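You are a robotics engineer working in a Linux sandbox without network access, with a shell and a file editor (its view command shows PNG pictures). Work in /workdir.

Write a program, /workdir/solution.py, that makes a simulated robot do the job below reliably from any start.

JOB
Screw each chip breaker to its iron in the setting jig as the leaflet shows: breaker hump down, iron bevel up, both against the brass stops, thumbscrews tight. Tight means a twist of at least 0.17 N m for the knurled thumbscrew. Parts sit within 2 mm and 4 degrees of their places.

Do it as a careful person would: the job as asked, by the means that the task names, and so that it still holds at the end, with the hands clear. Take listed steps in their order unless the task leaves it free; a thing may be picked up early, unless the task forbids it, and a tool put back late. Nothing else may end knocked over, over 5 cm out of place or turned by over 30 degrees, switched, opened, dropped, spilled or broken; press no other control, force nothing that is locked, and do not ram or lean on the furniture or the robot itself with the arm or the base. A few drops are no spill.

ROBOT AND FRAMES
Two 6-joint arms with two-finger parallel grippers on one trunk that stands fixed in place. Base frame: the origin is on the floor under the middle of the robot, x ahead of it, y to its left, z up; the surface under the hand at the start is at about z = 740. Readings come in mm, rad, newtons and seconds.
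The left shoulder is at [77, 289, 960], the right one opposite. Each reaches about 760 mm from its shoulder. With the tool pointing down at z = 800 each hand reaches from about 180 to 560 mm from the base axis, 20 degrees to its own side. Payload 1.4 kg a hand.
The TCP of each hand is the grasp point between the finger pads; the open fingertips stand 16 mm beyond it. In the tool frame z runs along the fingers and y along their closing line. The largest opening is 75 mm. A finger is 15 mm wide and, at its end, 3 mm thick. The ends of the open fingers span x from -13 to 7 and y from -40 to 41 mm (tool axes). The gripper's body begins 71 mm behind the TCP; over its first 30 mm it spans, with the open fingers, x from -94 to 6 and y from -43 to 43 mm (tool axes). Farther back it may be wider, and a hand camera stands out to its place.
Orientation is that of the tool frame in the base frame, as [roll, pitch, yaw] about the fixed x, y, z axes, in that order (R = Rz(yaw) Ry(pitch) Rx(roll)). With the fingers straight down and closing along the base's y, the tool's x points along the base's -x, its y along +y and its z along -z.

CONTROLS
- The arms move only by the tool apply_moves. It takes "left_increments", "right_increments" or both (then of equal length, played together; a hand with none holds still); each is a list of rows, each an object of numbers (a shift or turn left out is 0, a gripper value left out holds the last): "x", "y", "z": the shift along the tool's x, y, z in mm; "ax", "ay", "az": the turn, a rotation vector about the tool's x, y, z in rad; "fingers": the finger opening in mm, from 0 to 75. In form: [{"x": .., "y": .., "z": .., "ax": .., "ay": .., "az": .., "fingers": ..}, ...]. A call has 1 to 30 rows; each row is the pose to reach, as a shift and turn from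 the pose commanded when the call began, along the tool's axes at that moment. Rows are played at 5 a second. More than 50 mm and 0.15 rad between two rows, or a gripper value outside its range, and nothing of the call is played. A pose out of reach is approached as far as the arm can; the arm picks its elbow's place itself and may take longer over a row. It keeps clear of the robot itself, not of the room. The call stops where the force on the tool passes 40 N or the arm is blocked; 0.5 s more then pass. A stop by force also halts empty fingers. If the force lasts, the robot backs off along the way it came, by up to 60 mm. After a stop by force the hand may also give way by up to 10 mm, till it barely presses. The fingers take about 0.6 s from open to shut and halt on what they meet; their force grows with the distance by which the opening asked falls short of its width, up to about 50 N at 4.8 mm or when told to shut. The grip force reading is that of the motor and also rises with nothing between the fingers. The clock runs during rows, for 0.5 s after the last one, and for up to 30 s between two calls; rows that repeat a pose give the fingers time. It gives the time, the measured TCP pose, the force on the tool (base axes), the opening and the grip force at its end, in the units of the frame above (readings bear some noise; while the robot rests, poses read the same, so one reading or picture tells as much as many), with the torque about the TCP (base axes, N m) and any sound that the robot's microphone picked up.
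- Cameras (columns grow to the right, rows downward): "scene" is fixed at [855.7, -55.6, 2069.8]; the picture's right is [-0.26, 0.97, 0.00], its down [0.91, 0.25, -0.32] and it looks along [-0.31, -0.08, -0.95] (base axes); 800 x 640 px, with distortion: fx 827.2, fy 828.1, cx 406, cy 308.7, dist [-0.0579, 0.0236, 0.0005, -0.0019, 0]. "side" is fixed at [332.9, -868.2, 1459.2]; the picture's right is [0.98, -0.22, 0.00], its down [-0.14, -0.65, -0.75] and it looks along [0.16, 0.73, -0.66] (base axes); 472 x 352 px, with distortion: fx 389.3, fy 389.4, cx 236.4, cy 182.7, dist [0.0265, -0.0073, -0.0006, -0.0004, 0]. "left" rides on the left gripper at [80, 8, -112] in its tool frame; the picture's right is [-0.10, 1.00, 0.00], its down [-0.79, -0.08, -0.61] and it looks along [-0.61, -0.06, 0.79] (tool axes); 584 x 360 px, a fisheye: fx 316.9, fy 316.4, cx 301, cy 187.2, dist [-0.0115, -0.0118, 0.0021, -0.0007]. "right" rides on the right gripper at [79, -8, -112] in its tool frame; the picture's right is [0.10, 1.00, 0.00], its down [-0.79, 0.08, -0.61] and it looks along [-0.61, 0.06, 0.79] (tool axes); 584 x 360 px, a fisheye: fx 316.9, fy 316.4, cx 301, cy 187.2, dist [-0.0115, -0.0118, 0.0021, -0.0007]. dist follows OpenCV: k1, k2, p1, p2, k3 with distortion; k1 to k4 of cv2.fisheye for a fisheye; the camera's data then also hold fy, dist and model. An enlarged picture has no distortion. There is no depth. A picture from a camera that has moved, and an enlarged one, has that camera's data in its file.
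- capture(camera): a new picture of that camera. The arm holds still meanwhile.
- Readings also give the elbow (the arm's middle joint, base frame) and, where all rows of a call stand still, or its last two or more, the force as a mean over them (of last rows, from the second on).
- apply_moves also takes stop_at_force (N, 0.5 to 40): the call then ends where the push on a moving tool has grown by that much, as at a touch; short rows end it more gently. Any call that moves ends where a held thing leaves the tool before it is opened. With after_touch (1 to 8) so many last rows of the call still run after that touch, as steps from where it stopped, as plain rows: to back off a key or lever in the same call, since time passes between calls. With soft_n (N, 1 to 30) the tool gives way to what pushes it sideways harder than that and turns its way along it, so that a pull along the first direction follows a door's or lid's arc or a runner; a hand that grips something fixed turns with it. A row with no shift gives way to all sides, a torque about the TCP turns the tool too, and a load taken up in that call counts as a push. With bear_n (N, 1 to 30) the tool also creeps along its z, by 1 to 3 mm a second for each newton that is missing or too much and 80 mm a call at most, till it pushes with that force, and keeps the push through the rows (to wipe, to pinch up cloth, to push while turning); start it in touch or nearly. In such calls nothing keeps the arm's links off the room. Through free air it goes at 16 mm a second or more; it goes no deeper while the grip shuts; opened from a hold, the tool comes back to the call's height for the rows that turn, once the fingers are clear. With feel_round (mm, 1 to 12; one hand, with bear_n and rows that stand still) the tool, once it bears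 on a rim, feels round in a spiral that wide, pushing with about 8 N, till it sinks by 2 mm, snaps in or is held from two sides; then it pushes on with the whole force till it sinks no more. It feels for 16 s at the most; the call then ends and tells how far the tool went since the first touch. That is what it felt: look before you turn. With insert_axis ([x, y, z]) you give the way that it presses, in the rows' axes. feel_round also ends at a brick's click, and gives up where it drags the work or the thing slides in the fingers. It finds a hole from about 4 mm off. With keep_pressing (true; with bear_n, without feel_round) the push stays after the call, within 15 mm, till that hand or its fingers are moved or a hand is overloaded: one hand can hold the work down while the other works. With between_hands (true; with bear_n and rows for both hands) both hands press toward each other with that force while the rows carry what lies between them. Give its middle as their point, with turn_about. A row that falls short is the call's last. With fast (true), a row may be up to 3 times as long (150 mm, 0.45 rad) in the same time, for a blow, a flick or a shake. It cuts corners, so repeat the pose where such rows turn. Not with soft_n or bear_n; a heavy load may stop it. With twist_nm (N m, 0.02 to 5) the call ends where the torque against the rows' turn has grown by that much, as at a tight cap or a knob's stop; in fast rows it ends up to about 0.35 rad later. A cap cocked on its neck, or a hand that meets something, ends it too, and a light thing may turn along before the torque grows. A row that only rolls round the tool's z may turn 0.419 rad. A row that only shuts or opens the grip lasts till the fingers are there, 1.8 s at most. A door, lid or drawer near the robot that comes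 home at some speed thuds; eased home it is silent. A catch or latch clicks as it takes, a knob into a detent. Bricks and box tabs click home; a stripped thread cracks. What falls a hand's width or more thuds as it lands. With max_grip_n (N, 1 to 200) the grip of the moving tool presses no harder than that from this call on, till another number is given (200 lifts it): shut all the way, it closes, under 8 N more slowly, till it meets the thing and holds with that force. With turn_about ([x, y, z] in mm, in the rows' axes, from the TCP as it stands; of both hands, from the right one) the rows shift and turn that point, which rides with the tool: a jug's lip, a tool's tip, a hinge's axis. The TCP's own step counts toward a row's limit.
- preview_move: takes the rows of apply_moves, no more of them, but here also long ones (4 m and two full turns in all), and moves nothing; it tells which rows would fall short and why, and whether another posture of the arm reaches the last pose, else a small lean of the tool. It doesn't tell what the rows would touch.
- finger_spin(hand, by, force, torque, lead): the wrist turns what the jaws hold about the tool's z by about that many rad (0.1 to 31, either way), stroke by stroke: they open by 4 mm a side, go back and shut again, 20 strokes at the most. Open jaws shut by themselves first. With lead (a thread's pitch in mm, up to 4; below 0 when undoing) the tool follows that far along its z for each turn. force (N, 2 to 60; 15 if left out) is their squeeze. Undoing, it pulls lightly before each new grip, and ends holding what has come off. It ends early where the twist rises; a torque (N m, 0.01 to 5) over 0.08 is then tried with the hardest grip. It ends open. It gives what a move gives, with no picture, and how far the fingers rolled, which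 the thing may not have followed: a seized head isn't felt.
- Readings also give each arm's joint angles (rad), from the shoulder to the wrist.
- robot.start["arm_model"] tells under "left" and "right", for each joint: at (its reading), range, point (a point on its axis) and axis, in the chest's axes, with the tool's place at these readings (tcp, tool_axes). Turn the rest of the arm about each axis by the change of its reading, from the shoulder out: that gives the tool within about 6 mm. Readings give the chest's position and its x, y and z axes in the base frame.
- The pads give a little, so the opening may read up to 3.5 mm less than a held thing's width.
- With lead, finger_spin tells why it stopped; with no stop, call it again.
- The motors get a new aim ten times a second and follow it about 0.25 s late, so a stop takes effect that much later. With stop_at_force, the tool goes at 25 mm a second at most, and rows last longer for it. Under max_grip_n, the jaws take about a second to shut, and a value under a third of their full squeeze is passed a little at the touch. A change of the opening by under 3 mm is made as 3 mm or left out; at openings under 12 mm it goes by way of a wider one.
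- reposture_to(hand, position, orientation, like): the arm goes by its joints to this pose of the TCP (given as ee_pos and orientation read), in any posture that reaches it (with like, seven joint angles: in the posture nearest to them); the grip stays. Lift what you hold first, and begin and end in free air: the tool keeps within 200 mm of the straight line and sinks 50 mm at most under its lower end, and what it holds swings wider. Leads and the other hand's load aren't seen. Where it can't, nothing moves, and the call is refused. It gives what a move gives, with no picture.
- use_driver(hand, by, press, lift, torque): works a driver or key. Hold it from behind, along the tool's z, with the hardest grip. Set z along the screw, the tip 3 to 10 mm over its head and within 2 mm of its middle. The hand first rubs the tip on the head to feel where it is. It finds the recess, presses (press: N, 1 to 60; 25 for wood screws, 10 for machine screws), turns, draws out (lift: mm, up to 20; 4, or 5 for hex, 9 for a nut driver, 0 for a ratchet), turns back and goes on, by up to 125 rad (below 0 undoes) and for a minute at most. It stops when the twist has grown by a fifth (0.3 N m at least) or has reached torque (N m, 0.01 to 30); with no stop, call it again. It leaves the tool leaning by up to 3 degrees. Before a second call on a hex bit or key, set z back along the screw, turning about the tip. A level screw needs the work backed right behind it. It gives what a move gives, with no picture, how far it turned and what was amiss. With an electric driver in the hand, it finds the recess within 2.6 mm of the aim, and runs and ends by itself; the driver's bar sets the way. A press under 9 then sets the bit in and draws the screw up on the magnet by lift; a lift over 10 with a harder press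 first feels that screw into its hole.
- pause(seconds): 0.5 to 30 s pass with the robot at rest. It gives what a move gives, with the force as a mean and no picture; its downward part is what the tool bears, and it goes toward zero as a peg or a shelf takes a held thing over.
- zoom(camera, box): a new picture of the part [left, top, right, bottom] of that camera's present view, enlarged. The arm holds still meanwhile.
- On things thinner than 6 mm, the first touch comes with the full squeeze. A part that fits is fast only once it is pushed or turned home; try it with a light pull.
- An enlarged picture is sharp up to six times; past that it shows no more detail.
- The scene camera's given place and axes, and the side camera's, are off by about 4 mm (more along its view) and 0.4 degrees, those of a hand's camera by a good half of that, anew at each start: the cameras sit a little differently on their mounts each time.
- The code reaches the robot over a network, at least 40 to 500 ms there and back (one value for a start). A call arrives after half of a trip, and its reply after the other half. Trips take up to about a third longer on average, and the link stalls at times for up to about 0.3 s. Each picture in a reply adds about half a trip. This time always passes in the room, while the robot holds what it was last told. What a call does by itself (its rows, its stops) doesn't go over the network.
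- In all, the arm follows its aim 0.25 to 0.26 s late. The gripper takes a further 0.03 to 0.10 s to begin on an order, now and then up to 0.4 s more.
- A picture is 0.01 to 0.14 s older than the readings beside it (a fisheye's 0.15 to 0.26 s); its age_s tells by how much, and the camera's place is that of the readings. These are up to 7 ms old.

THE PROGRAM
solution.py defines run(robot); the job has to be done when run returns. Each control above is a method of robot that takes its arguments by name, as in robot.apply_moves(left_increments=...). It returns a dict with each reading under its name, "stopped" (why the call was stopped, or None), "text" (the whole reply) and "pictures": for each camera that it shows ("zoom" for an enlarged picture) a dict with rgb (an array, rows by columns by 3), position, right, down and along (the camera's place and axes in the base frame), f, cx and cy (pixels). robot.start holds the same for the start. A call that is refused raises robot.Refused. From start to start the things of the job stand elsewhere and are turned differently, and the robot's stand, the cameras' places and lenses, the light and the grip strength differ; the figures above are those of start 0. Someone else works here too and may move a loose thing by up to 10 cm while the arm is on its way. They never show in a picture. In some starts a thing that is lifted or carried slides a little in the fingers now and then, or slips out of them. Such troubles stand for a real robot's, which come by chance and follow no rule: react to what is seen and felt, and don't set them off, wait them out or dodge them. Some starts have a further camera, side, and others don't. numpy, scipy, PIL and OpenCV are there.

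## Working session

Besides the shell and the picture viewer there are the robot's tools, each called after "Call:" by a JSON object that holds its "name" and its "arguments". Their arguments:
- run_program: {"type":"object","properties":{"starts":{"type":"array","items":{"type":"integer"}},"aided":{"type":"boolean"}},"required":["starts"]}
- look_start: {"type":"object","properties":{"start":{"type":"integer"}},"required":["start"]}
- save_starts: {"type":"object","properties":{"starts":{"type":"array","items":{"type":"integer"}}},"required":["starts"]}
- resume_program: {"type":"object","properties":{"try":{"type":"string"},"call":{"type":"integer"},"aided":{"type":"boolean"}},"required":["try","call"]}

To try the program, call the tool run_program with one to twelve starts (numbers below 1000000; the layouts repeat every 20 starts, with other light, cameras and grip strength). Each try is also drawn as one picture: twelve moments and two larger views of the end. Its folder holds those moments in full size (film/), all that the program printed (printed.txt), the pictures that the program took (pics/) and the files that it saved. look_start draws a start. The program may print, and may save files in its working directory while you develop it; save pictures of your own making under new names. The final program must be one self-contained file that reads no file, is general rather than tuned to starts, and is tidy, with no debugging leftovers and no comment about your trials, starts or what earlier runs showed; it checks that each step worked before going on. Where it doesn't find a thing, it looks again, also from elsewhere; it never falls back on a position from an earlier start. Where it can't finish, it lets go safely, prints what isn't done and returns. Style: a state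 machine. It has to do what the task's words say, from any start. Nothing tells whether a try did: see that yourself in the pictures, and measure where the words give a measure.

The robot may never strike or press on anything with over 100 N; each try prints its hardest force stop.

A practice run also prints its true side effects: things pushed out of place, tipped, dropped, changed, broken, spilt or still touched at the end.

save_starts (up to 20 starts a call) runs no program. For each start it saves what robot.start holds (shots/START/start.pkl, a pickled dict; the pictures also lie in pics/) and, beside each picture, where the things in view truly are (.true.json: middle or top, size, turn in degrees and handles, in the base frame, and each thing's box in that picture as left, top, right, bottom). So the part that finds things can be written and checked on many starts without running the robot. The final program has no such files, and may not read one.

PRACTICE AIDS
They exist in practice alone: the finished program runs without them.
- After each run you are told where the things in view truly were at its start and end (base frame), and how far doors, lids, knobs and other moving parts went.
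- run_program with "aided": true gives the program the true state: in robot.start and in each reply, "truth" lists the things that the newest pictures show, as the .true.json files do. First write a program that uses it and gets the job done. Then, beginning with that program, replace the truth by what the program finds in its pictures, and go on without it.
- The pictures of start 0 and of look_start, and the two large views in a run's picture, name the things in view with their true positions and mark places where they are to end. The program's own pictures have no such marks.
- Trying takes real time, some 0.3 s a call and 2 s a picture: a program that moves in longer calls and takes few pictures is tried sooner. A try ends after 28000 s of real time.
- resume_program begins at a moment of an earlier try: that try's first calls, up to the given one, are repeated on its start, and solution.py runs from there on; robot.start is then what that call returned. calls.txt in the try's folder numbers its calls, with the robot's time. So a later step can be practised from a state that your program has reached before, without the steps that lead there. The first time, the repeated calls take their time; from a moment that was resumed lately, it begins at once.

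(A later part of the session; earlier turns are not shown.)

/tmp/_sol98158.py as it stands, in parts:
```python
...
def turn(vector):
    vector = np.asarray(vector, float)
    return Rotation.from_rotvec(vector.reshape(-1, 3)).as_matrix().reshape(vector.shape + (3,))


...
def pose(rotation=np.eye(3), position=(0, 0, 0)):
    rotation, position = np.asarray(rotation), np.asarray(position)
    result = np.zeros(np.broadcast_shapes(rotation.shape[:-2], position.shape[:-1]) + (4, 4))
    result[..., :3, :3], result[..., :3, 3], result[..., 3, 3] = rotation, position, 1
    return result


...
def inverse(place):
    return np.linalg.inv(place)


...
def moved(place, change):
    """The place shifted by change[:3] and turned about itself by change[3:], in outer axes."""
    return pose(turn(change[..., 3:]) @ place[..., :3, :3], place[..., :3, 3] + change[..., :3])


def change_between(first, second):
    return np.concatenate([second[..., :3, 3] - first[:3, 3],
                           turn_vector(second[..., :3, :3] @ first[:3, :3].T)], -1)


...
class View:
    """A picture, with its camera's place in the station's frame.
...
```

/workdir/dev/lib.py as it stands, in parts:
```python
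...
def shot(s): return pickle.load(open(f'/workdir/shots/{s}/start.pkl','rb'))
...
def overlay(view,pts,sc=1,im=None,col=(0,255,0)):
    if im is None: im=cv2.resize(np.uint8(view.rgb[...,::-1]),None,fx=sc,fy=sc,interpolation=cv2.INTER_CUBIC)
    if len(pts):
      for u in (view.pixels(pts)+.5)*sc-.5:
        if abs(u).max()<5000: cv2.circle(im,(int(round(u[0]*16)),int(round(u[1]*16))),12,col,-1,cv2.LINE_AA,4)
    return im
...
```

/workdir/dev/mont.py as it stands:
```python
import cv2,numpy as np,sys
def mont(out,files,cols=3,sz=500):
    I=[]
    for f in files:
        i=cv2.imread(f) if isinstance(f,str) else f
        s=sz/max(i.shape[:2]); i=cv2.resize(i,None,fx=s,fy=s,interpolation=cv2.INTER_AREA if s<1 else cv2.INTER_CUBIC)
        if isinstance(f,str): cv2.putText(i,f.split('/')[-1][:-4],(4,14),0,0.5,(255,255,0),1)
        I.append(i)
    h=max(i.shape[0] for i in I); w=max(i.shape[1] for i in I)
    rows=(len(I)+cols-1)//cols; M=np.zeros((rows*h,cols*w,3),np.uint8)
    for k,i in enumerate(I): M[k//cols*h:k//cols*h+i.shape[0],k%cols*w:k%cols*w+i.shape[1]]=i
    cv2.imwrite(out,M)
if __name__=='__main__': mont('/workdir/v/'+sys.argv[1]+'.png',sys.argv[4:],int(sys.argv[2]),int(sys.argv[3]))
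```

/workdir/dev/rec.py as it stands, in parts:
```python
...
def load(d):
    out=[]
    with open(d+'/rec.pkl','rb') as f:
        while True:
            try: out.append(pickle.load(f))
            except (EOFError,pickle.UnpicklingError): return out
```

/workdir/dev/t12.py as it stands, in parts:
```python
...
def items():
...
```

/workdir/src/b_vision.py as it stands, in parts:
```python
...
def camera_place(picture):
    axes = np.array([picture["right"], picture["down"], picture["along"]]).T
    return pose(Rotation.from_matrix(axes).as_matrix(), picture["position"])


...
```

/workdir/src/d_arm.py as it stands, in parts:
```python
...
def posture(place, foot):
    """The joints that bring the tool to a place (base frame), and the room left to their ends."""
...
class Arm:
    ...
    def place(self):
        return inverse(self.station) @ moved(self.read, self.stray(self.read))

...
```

```bash
cd /workdir/dev; ./sm 036; grep  "stroke\|REACH_SCREW\|LEAVE\|TROUBLE\|STOPPED\|TEXT" ../runs/036_start106/log.txt | cut -c1-150
```

```text
036_start106 637:T <760 stopped in row 6 (right hand): t> [760 turn_screw the hand has met something while it turned the thumbscrew] 762:T 796:Sr 832:T <930 stopped in row 1 (right hand): t> [930 turn_screw the thumbscrew isn't between the fingers] 932:T END troubles 5 moves 15 tight 3 real 768 cpu 14 t=1623 learnfail 0
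[637 0] REACH_SCREW
[650 1043]   stroke 0.00 (-74 2 49 yaw-32 lean12 cant0) T [-0.21 -0.05  0.13] F [-6. -3.  4.] true(-75 0 34 y314 t0 top43)
[655 1057]   stroke 0.31 (-75 2 49 yaw-32 lean12 cant0) T [-0.24  0.2   0.12] F [-4. -0.  5.] true(-75 0 34 y201 t0 top43)
[661 1072]   stroke 0.63 (-76 2 49 yaw-31 lean12 cant0) T [-0.26  0.34  0.16] F [2. 1. 8.] true(-75 0 34 y89 t0 top42)
[670 1089]   stroke 0.94 (-75 2 49 yaw-32 lean12 cant0) T [-0.1  -0.05  0.15] F [-6. -2.  6.] true(-75 0 33 y338 t0 top42)
[677 1105]   stroke 1.25 (-77 3 48 yaw-31 lean12 cant0) T [-0.27  0.19  0.12] F [-1. -1.  9.] true(-75 0 33 y225 t0 top42)
[684 1122]   stroke 1.56 (-75 2 48 yaw-31 lean12 cant0) T [-0.34  0.49  0.19] F [ 5.  2. 10.] true(-75 0 33 y110 t0 top41)
[691 1137]   stroke 1.88 (-79 4 48 yaw-30 lean11 cant0) T [-0.33  0.3   0.2 ] F [-3. -1. 11.] true(-75 0 32 y358 t0 top41)
[700 1155]   stroke 2.19 (-75 2 48 yaw-32 lean13 cant0) T [-0.21  0.14  0.16] F [-4. -2. 11.] true(-75 0 32 y252 t0 top41)
[707 1170]   stroke 2.50 (-83 5 48 yaw-29 lean10 cant0) T [-0.55  0.61  0.24] F [ 2.  2. 15.] true(-75 -1 32 y142 t0 top40)
[714 1186]   stroke 2.81 (-71 -2 47 yaw-31 lean14 cant-0) T [-0.01  0.06  0.16] F [-3. -1. 14.] true(-76 0 31 y29 t0 top40)
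[721 1200]   stroke 3.12 (-81 -4 47 yaw47 lean11 cant0) T [-0.11  0.03  0.14] F [-5. -2. 14.] true(-76 0 31 y356 t0 top40)
[730 1212]   stroke 3.21 (-80 -2 47 yaw47 lean11 cant0) T [-0.35  0.34  0.2 ] F [ 2. -0. 15.] true(-76 0 31 y323 t0 top40)
[737 1222]   stroke 3.31 (-81 -2 47 yaw47 lean11 cant1) T [-0.31  0.05  0.21] F [-4. -3. 16.] true(-76 0 31 y290 t0 top40)
[744 1233]   stroke 3.40 (-81 -5 47 yaw48 lean11 cant0) T [-0.26  0.13  0.21] F [-6. -2. 18.] true(-76 0 31 y258 t0 top40)
[751 1244]   stroke 3.49 (-81 -4 47 yaw48 lean11 cant0) T [-0.3  -0.08  0.23] F [-10.  -4.  18.] true(-76 0 31 y231 t0 top40)
[760 1257] STOPPED stopped in row 6 (right hand): the held thing left the tool; the commanded pose is now the
[760 1257]   stroke 3.59 (-67 11 50 yaw46 lean16 cant0) T [0.   0.02 0.  ] F [-1. -0.  4.] true(-76 0 31 y212 t0 top40)
[760 1257] TROUBLE turn_screw the hand has met something while it turned the thumbscrew
[762 1260] REACH_SCREW
[778 1280]   stroke 3.59 (-81 -3 48 yaw31 lean11 cant-0) T [-0.12  0.23  0.49] F [-4. -1. 12.] true(-76 0 31 y212 t0 top40)
[785 1290]   stroke 3.68 (-79 -2 47 yaw31 lean12 cant0) T [-0.11  0.22  0.53] F [-1. -1. 14.] true(-76 0 31 y212 t0 top40)
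[786 1292] LEAVE_SCREW
[832 1342] REACH_SCREW
[844 1367]   stroke 0.00 (-74 -87 49 yaw-43 lean12 cant0) T [-0.25  0.32  0.04] F [ 3. -0.  8.] true(-75 -88 34 y339 t0 top43)
[850 1382]   stroke 0.31 (-76 -86 49 yaw-42 lean12 cant0) T [-0.16  0.04  0.18] F [-4.  0.  5.] true(-75 -88 34 y227 t0 top43)
[856 1397]   stroke 0.63 (-76 -86 49 yaw-42 lean12 cant0) T [-0.13  0.38  0.18] F [-2. -1.  7.] true(-75 -89 33 y116 t0 top42)
[865 1414]   stroke 0.94 (-75 -86 49 yaw-42 lean12 cant0) T [-0.23  0.13  0.13] F [2. 1. 7.] true(-75 -88 33 y3 t0 top42)
[872 1431]   stroke 1.25 (-75 -87 48 yaw-42 lean12 cant0) T [-0.14  0.27  0.17] F [ 3.  0. 10.] true(-75 -89 33 y250 t0 top41)
[879 1446]   stroke 1.56 (-77 -85 48 yaw-42 lean11 cant0) T [-0.33  0.33  0.15] F [-4. -0. 10.] true(-75 -89 33 y137 t0 top41)
[886 1462]   stroke 1.88 (-73 -90 47 yaw-42 lean13 cant-0) T [-0.25  0.29  0.14] F [-0. -1. 10.] true(-76 -88 32 y24 t0 top41)
[895 1480]   stroke 2.19 (-79 -84 48 yaw-41 lean11 cant0) T [-0.32  0.1   0.18] F [-5. -0. 12.] true(-75 -89 32 y273 t0 top41)
[902 1496]   stroke 2.50 (-83 -80 47 yaw-40 lean9 cant0) T [-0.43  0.21  0.11] F [-8. -1. 18.] true(-75 -89 32 y163 t0 top40)
[909 1512]   stroke 2.81 (-81 -81 47 yaw-39 lean10 cant1) T [-0.41  0.04  0.32] F [-11.  -1.  21.] true(-75 -89 31 y79 t0 top40)
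[916 1525]   stroke 3.11 (-85 -92 47 yaw37 lean10 cant-0) T [-0.34  0.19  0.21] F [-4. -2. 21.] true(-75 -88 31 y51 t0 top40)
[925 1538]   stroke 3.21 (-76 -89 47 yaw37 lean12 cant-0) T [-0.14  0.56  0.22] F [ 1.  1. 20.] true(-75 -88 31 y18 t0 top40)
[930 1545] STOPPED stopped in row 1 (right hand): the held thing left the tool; the commanded pose is now the
[930 1545] TROUBLE turn_screw the thumbscrew isn't between the fingers
[932 1549] REACH_SCREW
[946 1568]   stroke 3.30 (-78 -89 47 yaw30 lean12 cant-0) T [0.08 0.07 0.33] F [-5. -2. 13.] true(-75 -88 31 y345 t0 top40)
[953 1578]   stroke 3.39 (-72 -86 47 yaw31 lean13 cant0) T [-0.02  0.31  0.3 ] F [ 4.  1. 14.] true(-75 -88 31 y311 t0 top40)
[960 1589]   stroke 3.49 (-75 -88 48 yaw31 lean12 cant-0) T [-0.04  0.46  0.3 ] F [ 4.  1. 14.] true(-75 -88 31 y285 t0 top40)
[969 1601]   stroke 3.58 (-81 -91 48 yaw32 lean11 cant0) T [-0.41  0.18  0.41] F [-3.  1. 17.] true(-75 -88 31 y263 t0 top40)
[976 1612]   stroke 3.67 (-77 -89 47 yaw32 lean12 cant-0) T [-0.13  0.31  0.45] F [-1.  1. 16.] true(-75 -88 31 y249 t0 top40)
[977 1613] LEAVE_SCREW
```

```bash
cd /workdir/dev; cat > t25.py <<'E'
from lib import *
import sys
def data(run,side):
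    L=[(n,d) for n,k,d in load('/workdir/runs/'+run) if k=='call']
    s=int(run.split('start')[1]); arm=Arm(type('R',(),{'start':shot(s%20)}),side)
    def rd(r): return pose(Rotation.from_euler('xyz',r[side+'_orientation']).as_matrix(),r[side+'_ee_pos'])
    cmd=None; out=[]; fing=75
    for n,(name,k,r) in L:
        if side+'_ee_pos' not in r: continue
        read=rd(r)
        if cmd is None: cmd=read; last=read; continue
        if name=='apply_moves' and side+'_increments' in k:
            rows=k[side+'_increments']; fing=rows[0].get('fingers',fing)
            path=[cmd]+[cmd@pose(turn(np.array([w['ax'],w['ay'],w['az']])),[w['x'],w['y'],w['z']]) for w in rows]
            cmd=path[-1]
            if r['stopped'] or 'out of reach' in r.get('text',''): cmd=read; path=None
            out.append((n,None if path is None else posture(np.array(path),arm.foot).joints,posture(read,arm.foot).joints,fing,read,np.array(r[side+'_joint angles'])))
    return out,arm
if __name__=='__main__':
  for run in sys.argv[1:]:
   for side in('left','right'):
    D,arm=data(run,side); print(run,side,len(D))
    if len(D)<50: continue
    for j in range(6):
        A=[];b=[]
        for (n0,p0,q0,f0,r0,_),(n,p,q,f,r,_) in zip(D[:-1],D[1:]):
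            if p is None or f==0: continue
            d=np.diff(p[:,j]); 
            # monotone tail travel
            nz=np.nonzero(abs(d)>1e-5)[0]
            if not len(nz): continue
            sg=np.sign(d[nz[-1]]); t=0
            for x in d[::-1]:
                if x*sg<-1e-5: break
                t+=abs(x)
            if t<0.15: continue
            st=posture(r,arm.foot); w=r[:3,:3]@(-44,0,-100)+r[:3,3]; ld=dot(np.cross(w-st.points,-Z),st.axes)/300
            A.append([sg,1,ld[j]]); b.append(p[-1,j]-q[j])
        A=np.array(A); b=np.array(b)
        if len(b)<6: print('  ',j,'few'); continue
        x=np.linalg.lstsq(np.r_[A,[[0,0,.3]]],np.r_[b,0],rcond=None)[0]; print('  ',j,len(b),'dead %.2f off %.2f load %.2f'%tuple(x/DEG),'res %.2f'%(np.std(A@x-b)/DEG))
E
python3 t25.py 035_start106 035_start102 035_start114
```

```text
035_start106 left 16
035_start106 right 752
   0 22 dead 0.10 off -0.02 load 0.00 res 0.18
   1 18 dead 0.18 off 0.18 load -0.12 res 0.23
   2 27 dead 0.25 off -0.89 load 0.77 res 1.25
   3 29 dead 0.07 off 0.08 load -0.54 res 0.23
   4 39 dead 0.16 off -0.22 load -0.29 res 0.86
   5 43 dead 0.18 off -0.08 load 0.00 res 0.57
035_start102 left 165
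   0 6 dead 0.03 off 0.28 load 0.00 res 0.04
   1 7 dead -0.04 off 0.24 load -0.04 res 0.36
   2 13 dead 0.11 off -0.13 load 0.29 res 0.49
   3 15 dead -1.17 off 0.93 load 5.16 res 1.95
   4 19 dead 0.17 off -0.03 load 0.25 res 0.13
   5 23 dead 0.19 off 0.11 load 0.00 res 0.13
035_start102 right 332
   0 14 dead 0.01 off -0.01 load 0.00 res 0.08
   1 11 dead 0.14 off -0.54 load 0.45 res 0.21
   2 14 dead -0.08 off 1.10 load -1.53 res 0.40
   3 17 dead 0.10 off 0.04 load 1.07 res 0.31
   4 21 dead 0.16 off -0.05 load -0.03 res 0.12
   5 21 dead 0.23 off 0.07 load 0.00 res 0.24
035_start114 left 53
   0 7 dead 0.02 off 0.03 load 0.00 res 0.13
   1 few
   2 8 dead -0.04 off -0.58 load 0.08 res 0.11
   3 7 dead -0.11 off 0.61 load -0.08 res 0.23
   4 few
   5 8 dead 0.13 off -0.11 load 0.00 res 0.07
035_start114 right 435
   0 43 dead 0.08 off 0.08 load 0.00 res 0.18
   1 32 dead 0.11 off 0.13 load -0.19 res 0.24
   2 45 dead 0.27 off -1.01 load 1.01 res 0.37
   3 51 dead 0.13 off 0.62 load -1.76 res 0.37
   4 39 dead 0.10 off -0.01 load 0.05 res 0.15
   5 64 dead 0.12 off 0.45 load 0.00 res 0.31
```

```bash
cd /workdir/dev; sed -n '/^class View/,/^class Portrait/p' ../src/b_vision.py; cat mont.py | head -20; ls ../shots | tr '\n' ' '
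```

```text
class View:
    """A picture, with its camera's place in the station's frame.

    Things may hide each other in it, and so may the robot's own bodies, given in the camera's frame.
    """

    def __init__(self, picture, camera, place, own=(), things=(), wood=None):
        self.lens, self.camera, self.place = picture, camera, place
        self.own, self.things, self.wood = own, things, wood
        self.rgb = blurred(np.float32(picture["rgb"]), 0.7)
        self.size = np.array(self.rgb.shape[1::-1])
        self.brightness = self.rgb.mean(2)

    @cached_property
    def steel(self):
        """Above 0 on steel and below it on wood and brass."""
        return 1.5 * (self.rgb[..., 2] * self.wood[0] / self.wood[2] / 1.35 - self.rgb[..., 0])

    @cached_property
    def brass(self):
        """About 50 on brass, however it is lit, and about 0 or less on all else."""
        red, green, blue = np.moveaxis(np.log((self.rgb + 4) / (self.wood + 4)), -1, 0)
        red = np.where(self.rgb[..., 0] > 245, np.maximum(red, green), red)
        brass = 300 * (green - 0.6 * red - 0.4 * blue)
        glare = np.minimum(self.rgb[..., 1] - self.rgb[..., 2], 50)
        return np.where(self.rgb[..., 1] > 235, np.maximum(brass, glare), brass)

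    def wood_colour(self):
        """The table's colour round the jig, as this camera gives it."""
        points = level_grid((-330, 20), (-200, 190), 0.5, 8.0).reshape(-1, 3)
        points = points[self.shows(points) & (STATION.room(points) > 4)]
        if len(points) < 20:
            raise Trouble("the table round the jig isn't in view")
        return np.median(sample(self.rgb, self.pixels(points)[None])[0], 0)

    def pixels(self, points):
        return lens_pixels(self.lens, carry(inverse(self.place), points))

    def ray(self, pixel):
        point = Z.copy()
        for _ in range(25):
            point[:2] += (pixel - lens_pixels(self.lens, point)) / self.lens["f"]
        return unit(self.place[:3, :3] @ point)

    def box_round(self, point, radius):
        """The part of the picture to enlarge for what lies within a radius of a point."""
        half = radius * self.lens["f"] / np.linalg.norm(point - self.place[:3, 3])
        half = np.clip(half * self.size / self.size[1], self.size / 12, self.size / 2.2)
        middle = np.clip(self.pixels(point), half, self.size - half)
        return [int(each) for each in (*(middle - half), *(middle + half))]

    def frames(self, points, border=6):
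        pixels = self.pixels(points)
        return ((pixels > border) & (pixels < self.size - border)).all(-1)

    def clear(self, points, but=(), beyond=False):
        """Which points no hand or part hides; with beyond, none may lie behind them either."""
        eye = self.place[:3, 3]
        bodies = [(thing.body, thing.place) for thing in self.things
                  if thing not in but and thing.place is not None]
        bodies += [(body, self.place @ place) for body, place in self.own]
        result = np.ones(len(points), bool)
        for body, place in bodies:
            distance, _ = body.hit(carry(inverse(place), eye), (points - eye) @ place[:3, :3])
            result &= np.isinf(distance) if beyond else distance > 0.998
        return result

    def shows(self, points, but=()):
        eye = self.place[:3, 3]
        return (self.frames(points) & self.clear(points, but)
                & (STATION.hit(eye, points - eye)[0] > 0.998))

    def plan(self, image, grid):
        """The picture's values at a grid of points, as if seen from above."""
        return sample(image, self.pixels(grid))


class Portrait:
import cv2,numpy as np,sys
def mont(out,files,cols=3,sz=500):
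    I=[]
    for f in files:
        i=cv2.imread(f) if isinstance(f,str) else f
        s=sz/max(i.shape[:2]); i=cv2.resize(i,None,fx=s,fy=s,interpolation=cv2.INTER_AREA if s<1 else cv2.INTER_CUBIC)
        if isinstance(f,str): cv2.putText(i,f.split('/')[-1][:-4],(4,14),0,0.5,(255,255,0),1)
        I.append(i)
    h=max(i.shape[0] for i in I); w=max(i.shape[1] for i in I)
    rows=(len(I)+cols-1)//cols; M=np.zeros((rows*h,cols*w,3),np.uint8)
    for k,i in enumerate(I): M[k//cols*h:k//cols*h+i.shape[0],k%cols*w:k%cols*w+i.shape[1]]=i
    cv2.imwrite(out,M)
if __name__=='__main__': mont('/workdir/v/'+sys.argv[1]+'.png',sys.argv[4:],int(sys.argv[2]),int(sys.argv[3]))
0 1 10 11 12 13 14 15 16 17 18 19 2 3 4 5 6 7 8 9 
```

```bash
cd /workdir/dev; cat > t26.py <<'E'
from lib import *
tiles=[]
for s in (0,1,2,3,4,5):
  S=shot(s)
  for side in('left','right'):
    arm=Arm(type('R',(),{'start':S}),side); P=S['pictures'][side]
    v=View(P,side,arm.mount)
    o=arm.opening/2
    pts=np.array([(x,sg*(o+y),z) for sg in(1,-1) for x,y,z in((7,0,16),(7,3,16),(-5,0,16),(7,0,0),(7,0,-20))])
    im=overlay(v,pts,2)
    tiles.append(im[300:720,130:1080])
    print(s,side,arm.mount[:3,3].round(2),P['f'],P['cx'],P['cy'])
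    break
im=np.vstack([np.hstack(tiles[i:i+2]) for i in (0,2,4)]); cv2.imwrite('v/s.png',cv2.resize(im,None,fx=.8,fy=.8,interpolation=cv2.INTER_AREA))
E
python3 t26.py
```

```text
0 left [  79.41    7.16 -110.24] 316.9 301.0 187.2
1 left [  79.75    8.22 -110.97] 316.9 301.0 187.2
2 left [  79.73    6.98 -110.87] 316.9 301.0 187.2
3 left [  79.84    8.07 -110.87] 316.9 301.0 187.2
4 left [  79.98    8.44 -110.64] 316.9 301.0 187.2
5 left [  79.21    8.45 -110.75] 316.9 301.0 187.2
```

View /workdir/dev/v/s.png

```text
The path /workdir/dev/v/s.png does not exist. Please provide a valid path.
```

```bash
cd /workdir/dev; ls -d v ../v; sed -i "s#'v/s.png'#'/workdir/v/s.png'#" t26.py; python3 t26.py >/dev/null
```

```text
../vls: cannot access 'v': No such file or directory
```

View /workdir/v/s.png

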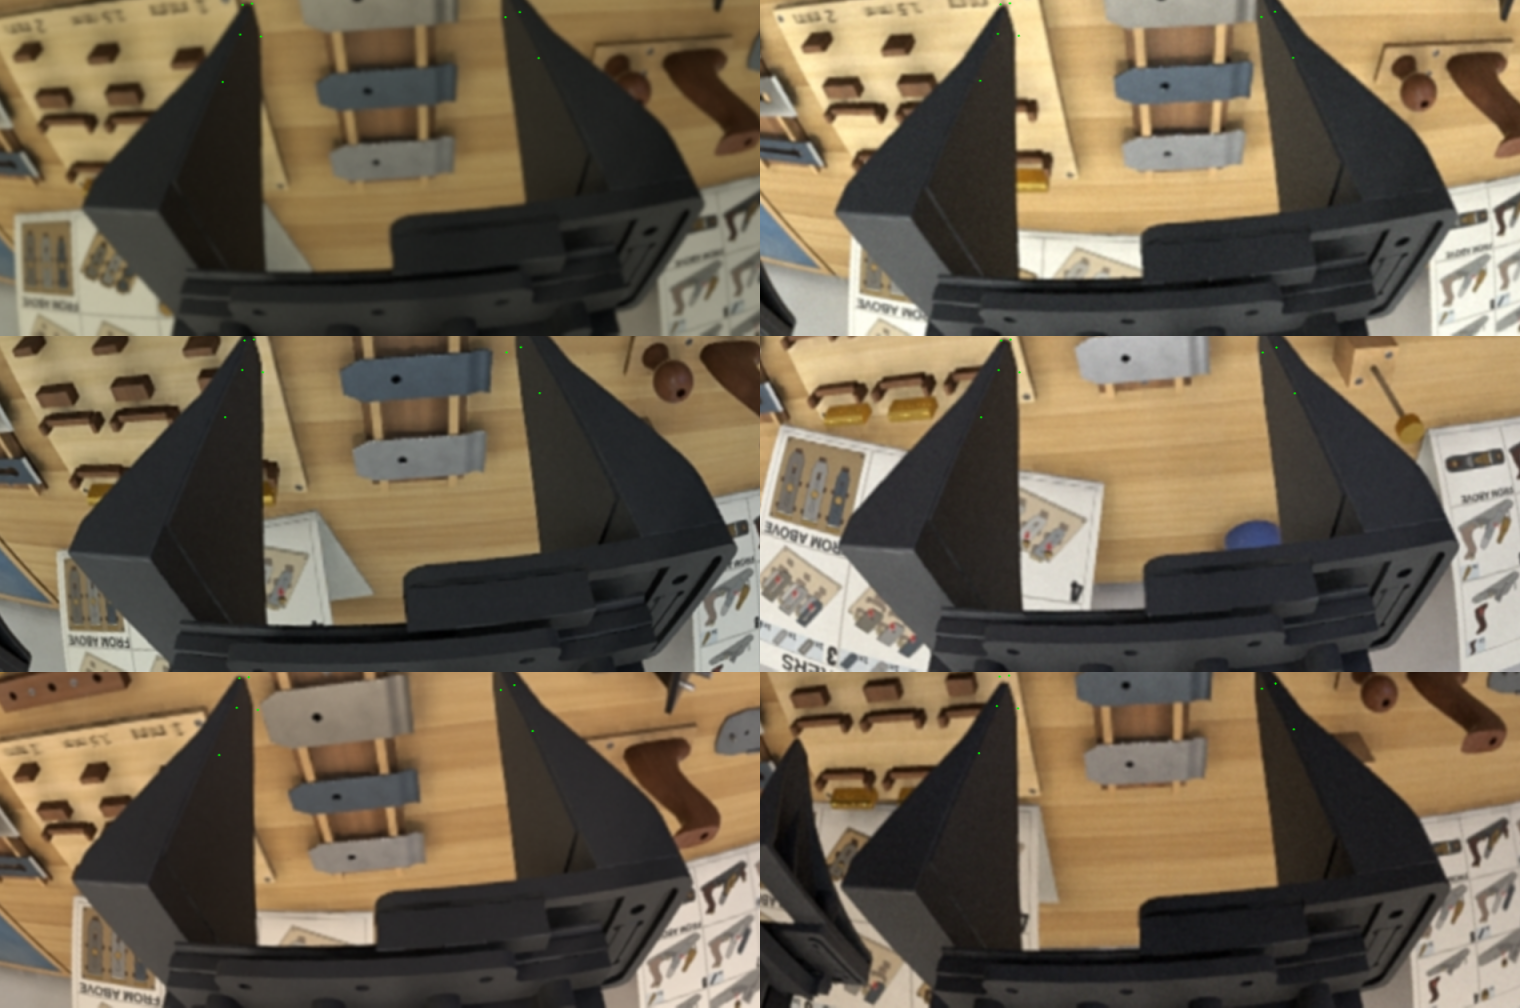

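```bash
cd /workdir/dev; cat > t27.py <<'E'
from lib import *
for run in ('035_start106','035_start102'):
  M={'left':[],'right':[]}
  for n,k,d in load('/workdir/runs/'+run):
    if k=='learn': M[d['arm']['name']].append((inverse(d['arm']['read'])@camera_place(d['view']['lens']),d['arm']['mount']))
  for s,m in M.items():
    c=np.array([change_between(b,a) for a,b in m]); print(run,s,len(m),m[0][1][:3,3],'mean',c.mean(0)*(1,1,1,57,57,57),'sd',c.std(0)*(1,1,1,57,57,57))
for side in('left','right'):
  m=[Arm(type('R',(),{'start':shot(s)}),side).mount for s in range(20)]; c=np.array([change_between(m[0],a) for a in m]); print(side,m[0][:3,3]+c.mean(0)[:3],c.std(0)*(1,1,1,57,57,57)); print(moved(m[0],c.mean(0)).round(4).tolist())
E
python3 t27.py; sed -n '/^def lens_pixels/,/^class View/p' ../src/b_vision.py; sed -n '/^Fit\b/,$p' ../src/b_vision.py
```

```text
035_start106 left 6 [  79.46    7.42 -110.75] mean [ 0.26  0.06 -0.    0.06  0.12 -0.01] sd [0.24 0.12 0.13 0.04 0.03 0.03]
035_start106 right 104 [  78.64   -7.41 -111.98] mean [ 0.38 -0.44  0.33  0.02 -0.06  0.05] sd [0.39 0.53 0.21 0.06 0.06 0.04]
035_start102 left 25 [  79.41    8.24 -110.67] mean [ 0.36 -0.19 -0.3  -0.02 -0.04 -0.01] sd [0.5  0.31 0.17 0.05 0.07 0.04]
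035_start102 right 61 [  80.17   -8.28 -112.  ] mean [-0.25  0.44  0.03  0.03  0.07 -0.05] sd [0.39 0.56 0.17 0.06 0.08 0.04]
left [  79.49    7.65 -110.82] [0.36 0.49 0.23 0.06 0.06 0.07]
[[-0.0979, -0.7872, -0.6089, 79.4896], [0.9952, -0.0775, -0.0598, 7.651], [-0.0001, -0.6118, 0.791, -110.816], [0.0, 0.0, 0.0, 1.0]]
right [  79.37   -7.69 -111.79] [0.61 0.53 0.14 0.07 0.07 0.05]
[[0.0978, -0.7872, -0.6089, 79.367], [0.9952, 0.0775, 0.0597, -7.6861], [0.0002, -0.6118, 0.791, -111.7877], [0.0, 0.0, 0.0, 1.0]]
def lens_pixels(lens, points):
    """Where points, given in the camera's axes, lie in its picture."""
    x, y, z = np.moveaxis(points, -1, 0)
    k = lens.get("dist")
    if lens.get("model") == "fisheye":
        radius = np.hypot(x, y) + 1e-12
        angle = np.arctan2(radius, z)
        scale = angle * np.polyval([k[3], k[2], k[1], k[0], 1], np.minimum(angle, 1.3) ** 2) / radius
        x, y = x * scale, y * scale
    else:
        x, y = x / np.maximum(z, 1e-3), y / np.maximum(z, 1e-3)
        if k is not None:
            square = np.minimum(x * x + y * y, 1.0)
            scale = np.polyval([k[4], k[1], k[0], 1], square)
            x, y = (x * scale + 2 * k[2] * x * y + k[3] * (square + 2 * x * x),
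                    y * scale + 2 * k[3] * x * y + k[2] * (square + 2 * y * y))
    return np.stack([lens["f"] * x + lens["cx"], lens.get("fy", lens["f"]) * y + lens["cy"]], -1)


def sample(image, pixels):
    pixels = np.float32(np.clip(pixels, -5e3, 5e3))
    return cv2.remap(image, pixels[..., 0], pixels[..., 1], cv2.INTER_LINEAR,
                     borderMode=cv2.BORDER_REPLICATE)


def blurred(image, sigma):
    return cv2.GaussianBlur(image, (0, 0), sigma)


class View:
Fit = namedtuple("Fit", "change information matched share")
Sight = namedtuple("Sight", "view channel edges placing")


def camera_place(picture):
    axes = np.array([picture["right"], picture["down"], picture["along"]]).T
    return pose(Rotation.from_matrix(axes).as_matrix(), picture["position"])


def lens_pixels(lens, points):
    """Where points, given in the camera's axes, lie in its picture."""
    x, y, z = np.moveaxis(points, -1, 0)
    k = lens.get("dist")
    if lens.get("model") == "fisheye":
        radius = np.hypot(x, y) + 1e-12
        angle = np.arctan2(radius, z)
        scale = angle * np.polyval([k[3], k[2], k[1], k[0], 1], np.minimum(angle, 1.3) ** 2) / radius
        x, y = x * scale, y * scale
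    else:
        x, y = x / np.maximum(z, 1e-3), y / np.maximum(z, 1e-3)
        if k is not None:
            square = np.minimum(x * x + y * y, 1.0)
            scale = np.polyval([k[4], k[1], k[0], 1], square)
            x, y = (x * scale + 2 * k[2] * x * y + k[3] * (square + 2 * x * x),
                    y * scale + 2 * k[3] * x * y + k[2] * (square + 2 * y * y))
    return np.stack([lens["f"] * x + lens["cx"], lens.get("fy", lens["f"]) * y + lens["cy"]], -1)


def sample(image, pixels):
    pixels = np.float32(np.clip(pixels, -5e3, 5e3))
    return cv2.remap(image, pixels[..., 0], pixels[..., 1], cv2.INTER_LINEAR,
                     borderMode=cv2.BORDER_REPLICATE)


def blurred(image, sigma):
    return cv2.GaussianBlur(image, (0, 0), sigma)


class View:
    """A picture, with its camera's place in the station's frame.

    Things may hide each other in it, and so may the robot's own bodies, given in the camera's frame.
    """

    def __init__(self, picture, camera, place, own=(), things=(), wood=None):
        self.lens, self.camera, self.place = picture, camera, place
        self.own, self.things, self.wood = own, things, wood
        self.rgb = blurred(np.float32(picture["rgb"]), 0.7)
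        self.size = np.array(self.rgb.shape[1::-1])
        self.brightness = self.rgb.mean(2)

    @cached_property
    def steel(self):
        """Above 0 on steel and below it on wood and brass."""
        return 1.5 * (self.rgb[..., 2] * self.wood[0] / self.wood[2] / 1.35 - self.rgb[..., 0])

    @cached_property
    def brass(self):
        """About 50 on brass, however it is lit, and about 0 or less on all else."""
        red, green, blue = np.moveaxis(np.log((self.rgb + 4) / (self.wood + 4)), -1, 0)
        red = np.where(self.rgb[..., 0] > 245, np.maximum(red, green), red)
        brass = 300 * (green - 0.6 * red - 0.4 * blue)
        glare = np.minimum(self.rgb[..., 1] - self.rgb[..., 2], 50)
        return np.where(self.rgb[..., 1] > 235, np.maximum(brass, glare), brass)

    def wood_colour(self):
        """The table's colour round the jig, as this camera gives it."""
        points = level_grid((-330, 20), (-200, 190), 0.5, 8.0).reshape(-1, 3)
        points = points[self.shows(points) & (STATION.room(points) > 4)]
        if len(points) < 20:
            raise Trouble("the table round the jig isn't in view")
        return np.median(sample(self.rgb, self.pixels(points)[None])[0], 0)

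    def pixels(self, points):
        return lens_pixels(self.lens, carry(inverse(self.place), points))

    def ray(self, pixel):
        point = Z.copy()
        for _ in range(25):
            point[:2] += (pixel - lens_pixels(self.lens, point)) / self.lens["f"]
        return unit(self.place[:3, :3] @ point)

    def box_round(self, point, radius):
        """The part of the picture to enlarge for what lies within a radius of a point."""
        half = radius * self.lens["f"] / np.linalg.norm(point - self.place[:3, 3])
        half = np.clip(half * self.size / self.size[1], self.size / 12, self.size / 2.2)
        middle = np.clip(self.pixels(point), half, self.size - half)
        return [int(each) for each in (*(middle - half), *(middle + half))]

    def frames(self, points, border=6):
        pixels = self.pixels(points)
        return ((pixels > border) & (pixels < self.size - border)).all(-1)

    def clear(self, points, but=(), beyond=False):
        """Which points no hand or part hides; with beyond, none may lie behind them either."""
        eye = self.place[:3, 3]
        bodies = [(thing.body, thing.place) for thing in self.things
                  if thing not in but and thing.place is not None]
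        bodies += [(body, self.place @ place) for body, place in self.own]
        result = np.ones(len(points), bool)
        for body, place in bodies:
            distance, _ = body.hit(carry(inverse(place), eye), (points - eye) @ place[:3, :3])
            result &= np.isinf(distance) if beyond else distance > 0.998
        return result

    def shows(self, points, but=()):
        eye = self.place[:3, 3]
        return (self.frames(points) & self.clear(points, but)
                & (STATION.hit(eye, points - eye)[0] > 0.998))

    def plan(self, image, grid):
        """The picture's values at a grid of points, as if seen from above."""
        return sample(image, self.pixels(grid))


class Portrait:
    """What a view shows round a spot, redrawn to one scale as by a camera aimed straight at it."""

    SCALE, HALF = 4, 30

    def __init__(self, view, spot, but):
        self.eye, ray = view.place[:3, 3], spot - view.place[:3, 3]
        across = unit(np.cross(view.place[:3, 1], ray))
        self.axes = np.array([np.cross(unit(ray), across), across, unit(ray)])
        self.distance = np.linalg.norm(ray)
        span = (-self.HALF, self.HALF)
        grid = spot + level_grid(span, span, 0.0, 1 / self.SCALE) @ self.axes
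        self.colours = np.dstack([view.plan(view.brass, grid).clip(-10, 60),
                                  100 * np.log(view.plan(view.rgb, grid) + 15)])
        front = grid[::self.SCALE, ::self.SCALE]
        front = front + 9 * unit(self.eye - front)
        shown = view.shows(front.reshape(-1, 3), [but]).reshape(front.shape[:2])
        self.shown = cv2.resize(np.float32(shown), grid.shape[:2])
        self.softened = {}

    def pixels(self, points):
        local = (points - self.eye) @ self.axes.T
        return self.SCALE * (self.HALF + self.distance * local[..., 1::-1] / local[..., 2:])

    def steps(self, starts, ends, width):
        """Across some lines: the steps in brass and in colour, and the length that is in view."""
        if width not in self.softened:
            self.softened[width] = blurred(self.colours, 0.7 * width * self.SCALE)
        starts, ends = self.pixels(starts), self.pixels(ends)
        middles, left = (starts + ends) / 2, unit(ends - starts)[..., ::-1] * (1, -1) * width * self.SCALE
        step = sample(self.softened[width], middles + left) - sample(self.softened[width], middles - left)
        length = np.linalg.norm(ends - starts, axis=-1) / self.SCALE * sample(self.shown, middles)
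        return step[..., 0], np.linalg.norm(step[..., 1:], axis=-1), length


def level_grid(x_range, y_range, height, step):
    x, y = np.meshgrid(np.arange(*x_range, step), np.arange(*y_range, step), indexing="ij")
    return np.stack([x, y, np.full(x.shape, height)], -1)


def station_edges(view):
    """The station's outlines where dark wood meets pale wood in this view."""
    points, along, first, second, owner = STATION_EDGES
    eye = view.place[:3, 3]
    rays = points - eye
    keep = (((dot(first, rays) < 0) != (dot(second, rays) < 0)) & view.frames(points)
            & np.isin(STATION.stuff[owner], (DARK, RAIL)))
    points, along, rays, owner = points[keep], along[keep], rays[keep], owner[keep]
    outward = unit(np.cross(along, rays))
    outward *= np.sign(dot(outward, (first + second)[keep]))[:, None]
    distance = np.linalg.norm(rays, axis=1)
    aside = outward * distance[:, None] * 3 / view.lens["f"]
    reached, grazed = STATION.hit(eye, rays + outward * 0.05)
    behind = STATION.stuff[STATION.hit(eye, rays + aside)[1]]
    dark = STATION.stuff[owner] == DARK
    keep = ((reached > 1 - 0.6 / distance) & (STATION.hit(eye, rays - aside)[1] == owner)
            & (STATION.stuff[grazed] == behind)
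            & np.where(dark, np.isin(behind, (TABLE, PALE, RAIL)), behind == DARK)
            & view.clear(points + aside, beyond=True) & view.clear(points - aside))
    return Edges(points[keep], along[keep], np.where(dark[:, None], outward, -outward)[keep])


def edge_pixels(sight, change):
    """The edge points in the picture, with the directions along and up each edge."""
    place, lens, edges = sight.placing(change), sight.view.lens, sight.edges
    pixels = lens_pixels(lens, carry(place, edges.points))
    along = unit(lens_pixels(lens, carry(place, edges.points + 0.1 * edges.along)) - pixels)
    rising = lens_pixels(lens, carry(place, edges.points + 0.1 * edges.rising)) - pixels
    across = along[:, ::-1] * (-1, 1)
    return pixels, along, across * np.sign(dot(across, rising))[:, None]


def pixel_slopes(sight, change):
    """How each edge point moves in the picture with each of the six numbers of a change."""
    steps = np.diag([1e-2] * 3 + [1e-4] * 3)
    pixels = [lens_pixels(sight.view.lens, carry(sight.placing(change + step), sight.edges.points))
              for step in np.r_[np.zeros((1, 6)), steps]]
    return np.stack([(pixels[i + 1] - pixels[0]) / steps[i, i] for i in range(6)], -1)


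def step_height(difference):
    """A plain channel's steps count with their sign, steps in colour by their size."""
    return difference if difference.ndim == 2 else np.linalg.norm(difference, axis=-1)


def edge_offsets(sight, change, reach):
    """For each edge point: how far off the picture's edge lies, its strength and direction."""
    pixels, along, across = edge_pixels(sight, change)
    run = np.arange(-reach - 2, reach + 2.1, 0.5)
    line = pixels[:, None] + across[:, None] * run[:, None]
    profile = sum(sample(sight.channel, line + k * along[:, None]) for k in (-1, 0, 1)) / 3
    rise = step_height(np.roll(profile, -2, 1) - np.roll(profile, 2, 1))
    peaks = (rise >= np.roll(rise, 1, 1)) & (rise >= np.roll(rise, -1, 1)) & (abs(run) <= reach)
    best = np.where(peaks, rise * np.exp(-0.5 * (run / reach) ** 2), -1).argmax(1)
    best, rows = np.clip(best, 2, len(run) - 3), np.arange(len(pixels))
    before, top, after = (rise[rows, best + k] for k in (-2, 0, 2))
    offset = run[best] + np.clip((before - after) / (2 * (before - 2 * top + after) - 1e-9), -1, 1)
    return offset, np.where(peaks[rows, best], top, 0), across


def fit_edges(sights_at, spread, reaches, change=np.zeros(6)):
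    """The likeliest change of a place, given its spread and the edges seen in some views."""
    stiffness, information, matched, share = np.linalg.inv(spread), np.zeros((6, 6)), 0, 0.0
    for reach in reaches:
        sights = [sight for sight in sights_at(change) if len(sight.edges.points) > 3]
        if not sights:
            return Fit(change, information * 0, 0, 0.0)
        offsets, strengths, slopes = [], [], []
        for sight in sights:
            offset, strength, across = edge_offsets(sight, change, reach)
            offsets.append(offset)
            strengths.append(strength)
            slopes.append(np.einsum("ni,nij->nj", across, pixel_slopes(sight, change)))
        offsets, strengths, slopes = map(np.concatenate, (offsets, strengths, slopes))
        trust, step = np.clip((strengths - 3) / 6, 0, 1), np.zeros(6)
        for width in (reach, reach / 2, reach / 4, reach / 4):
            weight = trust / (1 + ((offsets - slopes @ step) / width) ** 2)
            information = slopes.T @ (slopes * weight[:, None])
            step = np.linalg.solve(information + stiffness,
                                   slopes.T @ (weight * offsets) - stiffness @ change)
        change = change + step
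        matched = int(((abs(offsets - slopes @ step) < 0.8) & (strengths > 4)).sum())
        share = matched / len(offsets)
    return Fit(change, information, matched, share)


def likely_changes(sight, spread, count):
    """Some different changes, drawn from the spread, that lay the edges near the picture's."""
    few = np.linspace(0, len(sight.edges.points) - 1, 160).astype(int)
    sight = sight._replace(edges=Edges(*(each[few] for each in sight.edges)))
    pixels, _, across = edge_pixels(sight, np.zeros(6))
    slopes = pixel_slopes(sight, np.zeros(6))
    root = np.linalg.cholesky(spread)
    sway = np.linalg.svd(np.einsum("ni,nij->nj", across, slopes) @ root)[1] / np.sqrt(len(few))
    tries = int(np.clip(np.prod(np.maximum(2.5 * sway, 1)), 50, 25000))
    changes = 1.2 * np.random.default_rng(0).normal(size=(tries, 6)) @ root.T
    soft = blurred(sight.channel, np.clip(sway[0] / 7, 1.5, 3.0))
    places = pixels + (changes @ slopes.reshape(-1, 6).T).reshape(tries, -1, 2)
    rise = step_height(sample(soft, places + 1.5 * across) - sample(soft, places - 1.5 * across))
    picked = []
    for index in np.argsort(-np.clip(rise, -20, 20).mean(1))[:200]:
        if all(np.abs(places[index] - places[other]).mean() > 3 for other in picked):
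            picked.append(index)
    return changes[picked[:count]]


def search_edges(sights_at, spread, count=3):
    """Like fit_edges, for a place that may lie many pixels off."""
    sight = max(sights_at(np.zeros(6)), key=lambda each: len(each.edges.points))
    starts = [np.zeros(6)]
    if len(sight.edges.points) > 10:
        starts += list(likely_changes(sight, spread, count))
    stiffness = np.linalg.inv(spread)
    best = max((fit_edges(sights_at, spread, (6, 4, 3), start) for start in starts),
               key=lambda fit: fit.matched - fit.change @ stiffness @ fit.change)
    return fit_edges(sights_at, spread, (3, 2), best.change)


def match_station(view, pivot, spread, count=3):
    """Corrects the view's place, about the pivot, by the station's edges in its picture."""
    mount = inverse(pivot) @ view.place

    def sights_at(change):
        view.place = moved(pivot, change) @ mount
        return [Sight(view, view.brightness, station_edges(view),
                      lambda each: inverse(moved(pivot, each) @ mount))]

    fit = search_edges(sights_at, spread, count) if count else fit_edges(sights_at, spread, (4, 3, 2))
    view.place = moved(pivot, fit.change) @ mount
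    return fit


def station_pattern(step, half):
    """The station from above, about its middle: -1 for dark wood, 1 for the pale wood round it."""
    grid = level_grid((-half, half + 1), (-half, half + 1), 200.0, step) + STATION_MIDDLE * (1, 1, 0)
    eye = STATION_MIDDLE + 1e5 * Z
    stuff = STATION.stuff[STATION.hit(eye, grid.reshape(-1, 3) - eye)[1]].reshape(grid.shape[:2])
    return np.float32(stuff != DARK) - blurred(np.float32(stuff != DARK), 10 / step)


STATION_MIDDLE = np.array([-130.0, -20.0, 18.0])


def station_guesses(picture, count=3):
    """The likeliest places of the station in the base frame, from a picture of the whole table."""
    step, half = 4.0, 340
    view = View(picture, "scene", camera_place(picture))
    grid = level_grid((-150, 1150), (-850, 850), TABLE_HEIGHT + STATION_MIDDLE[2], step)
    light = np.log(view.plan(blurred(view.brightness, 1.0), grid) + 10)
    detail = np.clip(light - blurred(light, 10 / step), -0.4, 0.4)
    pattern, found = station_pattern(step, half), []
    middle = len(pattern) // 2
    for degrees in range(-180, 180, 2):
        turned = cv2.warpAffine(pattern, cv2.getRotationMatrix2D((middle, middle), degrees, 1),
                                pattern.shape)
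        _, score, _, (column, row) = cv2.minMaxLoc(cv2.matchTemplate(detail, turned, cv2.TM_CCORR))
        found.append((score, pose(turn_about(Z, degrees * DEG), grid[row + middle, column + middle])
                      @ pose(position=-STATION_MIDDLE)))
    return [place for _, place in sorted(found, key=lambda each: -each[0])[:count]]
```

```bash
cd /workdir/dev; cat > t26.py <<'E'
from lib import *
S=shot(5); P=S['pictures']['right']; im=P['rgb'][140:340,60:540,::-1].astype(np.float32)
im=np.uint8(255*(im/255)**.55); im=cv2.resize(im,None,fx=3.3,fy=3.3,interpolation=cv2.INTER_CUBIC); cv2.imwrite('/workdir/v/s.png',im)
print([ (shot(s)['left_grip_width'],shot(s)['right_grip_width']) for s in range(0,20,3)], P['fy'],P['dist'],shot(7)['pictures']['right']['f'],shot(7)['pictures']['right']['dist'])
E
python3 t26.py; grep -n "^def rim\|^def joined\|^Edges\|^def arc" -A9 ../src/a_geometry.py | head -60
```

```text
[(75.1, 75.1), (75.1, 75.1), (74.9, 74.9), (74.9, 74.9), (75.0, 75.0), (75.1, 75.1), (75.0, 75.0)] 316.4 [-0.01 -0.01  0.   -0.  ] 316.9 [-0.01 -0.01  0.   -0.  ]
110:Edges = namedtuple("Edges", "points along rising")
111-
112-
113-def prism(outline, axis, low, high, stuff=OTHER):
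114-    """A convex outline drawn out along an axis."""
115-    outline = np.array(outline, float)
116-    n = len(outline)
117-    corners = np.concatenate([np.insert(outline, axis, end, 1) for end in (low, high)])
118-    faces = [(0, 1, 2), (n, n + 1, n + 2)] + [(i, (i + 1) % n, i + n) for i in range(n)]
119-    planes = []
```

View /workdir/v/s.png

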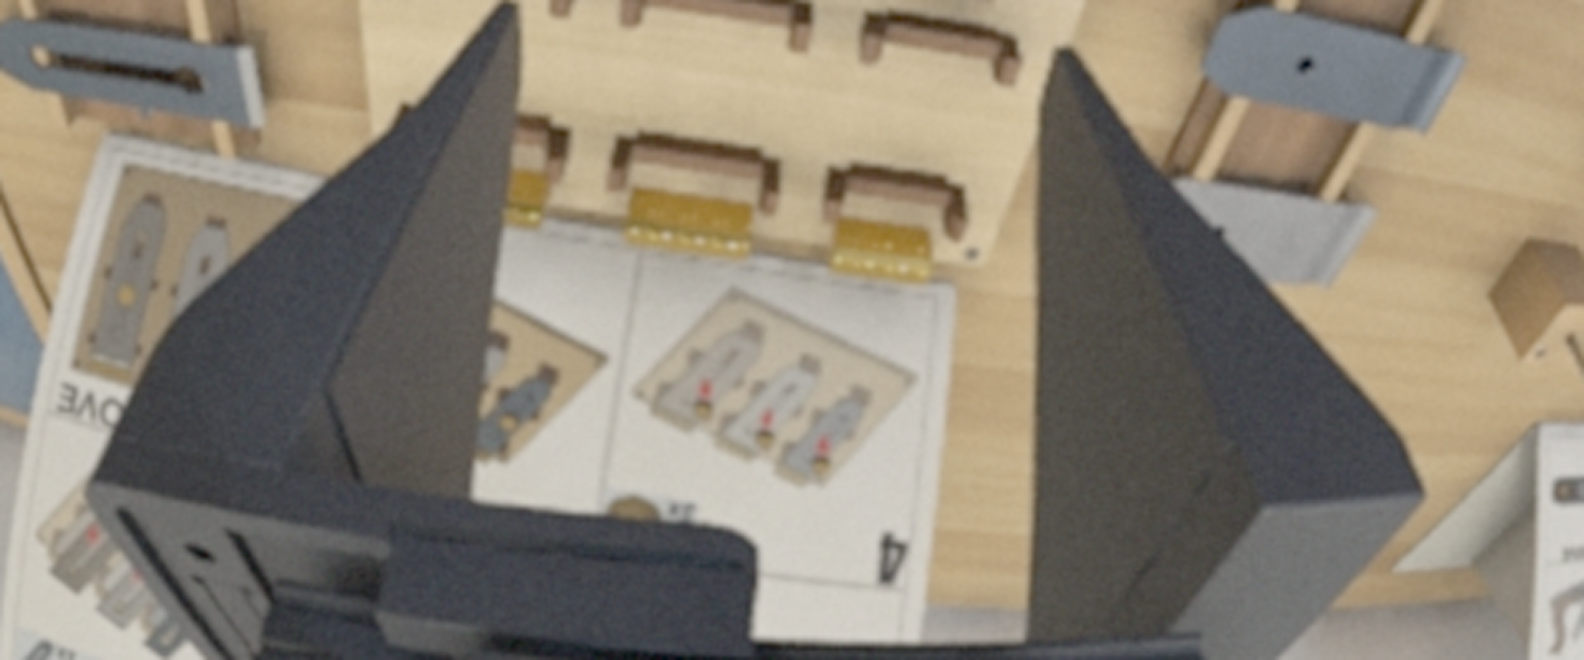

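```bash
cd /workdir/dev; grep -n "^def rim" -B1 -A22 ../src/*.py | cut -d- -f3- | head -40; cat > t28.py <<'E'
from lib import *
NOM={s:moved(m[0],np.mean([change_between(m[0],a) for a in m],0)) for s in('left','right') for m in [[Arm(type('R',(),{'start':shot(k)}),s).mount for k in range(20)]]}
V=[View(shot(s)['pictures'][side],side,NOM[side]) for s in range(20) for side in('left','right')]
v=V[11]; eye=v.place[:3,3]
def bp(px,axis,val):
    r=v.ray((np.array(px)+.5)/3.3-.5+(60,140)); return eye+r*(val-eye[axis])/r[axis]
lines=[([(1074,55),(1170,180),(1290,312),(1398,432),(1420,487)],0,7,1),([(1055,52),(1041,97),(1030,630)],1,37.5,-1),
       ([(497,8),(400,115),(290,213),(175,315),(90,482)],0,7,-1),([(517,8),(520,62),(471,490)],1,-37.5,1)]
P=[np.array([bp(p,a,val) for p in pts]) for pts,a,val,_ in lines]
for p in P: print(p.round(1).tolist())
pickle.dump((NOM,P),open('/tmp/fing0.pkl','wb'))
E
python3 t28.py
```

```text
../src/c_things.py:16:def rim(corners, step=2.0):
    """Edge points along a level line of corners that has its thing on the left."""
    parts = []
    for start, end in zip(corners[:-1], corners[1:]):
        points = spaced(np.array(start, float), np.array(end, float), step, 1.0)
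        along = np.tile(unit(np.subtract(end, start)), (len(points), 1))
        parts.append(Edges(points, along, np.cross(Z, along)))
    return joined(parts)


def arc(middle, radius, first=0.0, last=2 * np.pi, step=1.5):
    """Edge points on a level circle, rising outward."""
    angles = np.linspace(first, last, int((last - first) * radius / step) + 2)[1:-1]
    outward = np.stack([np.cos(angles), np.sin(angles), 0 * angles], -1)
    return Edges(middle + radius * outward, np.cross(Z, outward), outward)


def gripping(yaw, lean, depth):
    """The hand with the middle of its fingertips so far past the origin."""
    return pose(hand_axes(yaw, lean)) @ shift(x=-1.0, z=depth - FINGERTIP)


class Thing:
[[7.0, 38.9, 10.8], [7.0, 45.5, -16.6], [7.0, 54.2, -38.9], [7.0, 61.7, -56.3], [7.0, 61.5, -63.4]]
[[4.6, 37.5, 15.2], [-3.9, 37.5, 15.9], [-49.5, 37.5, -47.7]]
[[7.0, -42.0, 10.5], [7.0, -47.8, -15.6], [7.0, -55.0, -34.5], [7.0, -62.0, -51.0], [7.0, -62.3, -71.8]]
[[10.9, -37.5, 4.2], [2.5, -37.5, 4.2], [-30.8, -37.5, -41.6]]
```

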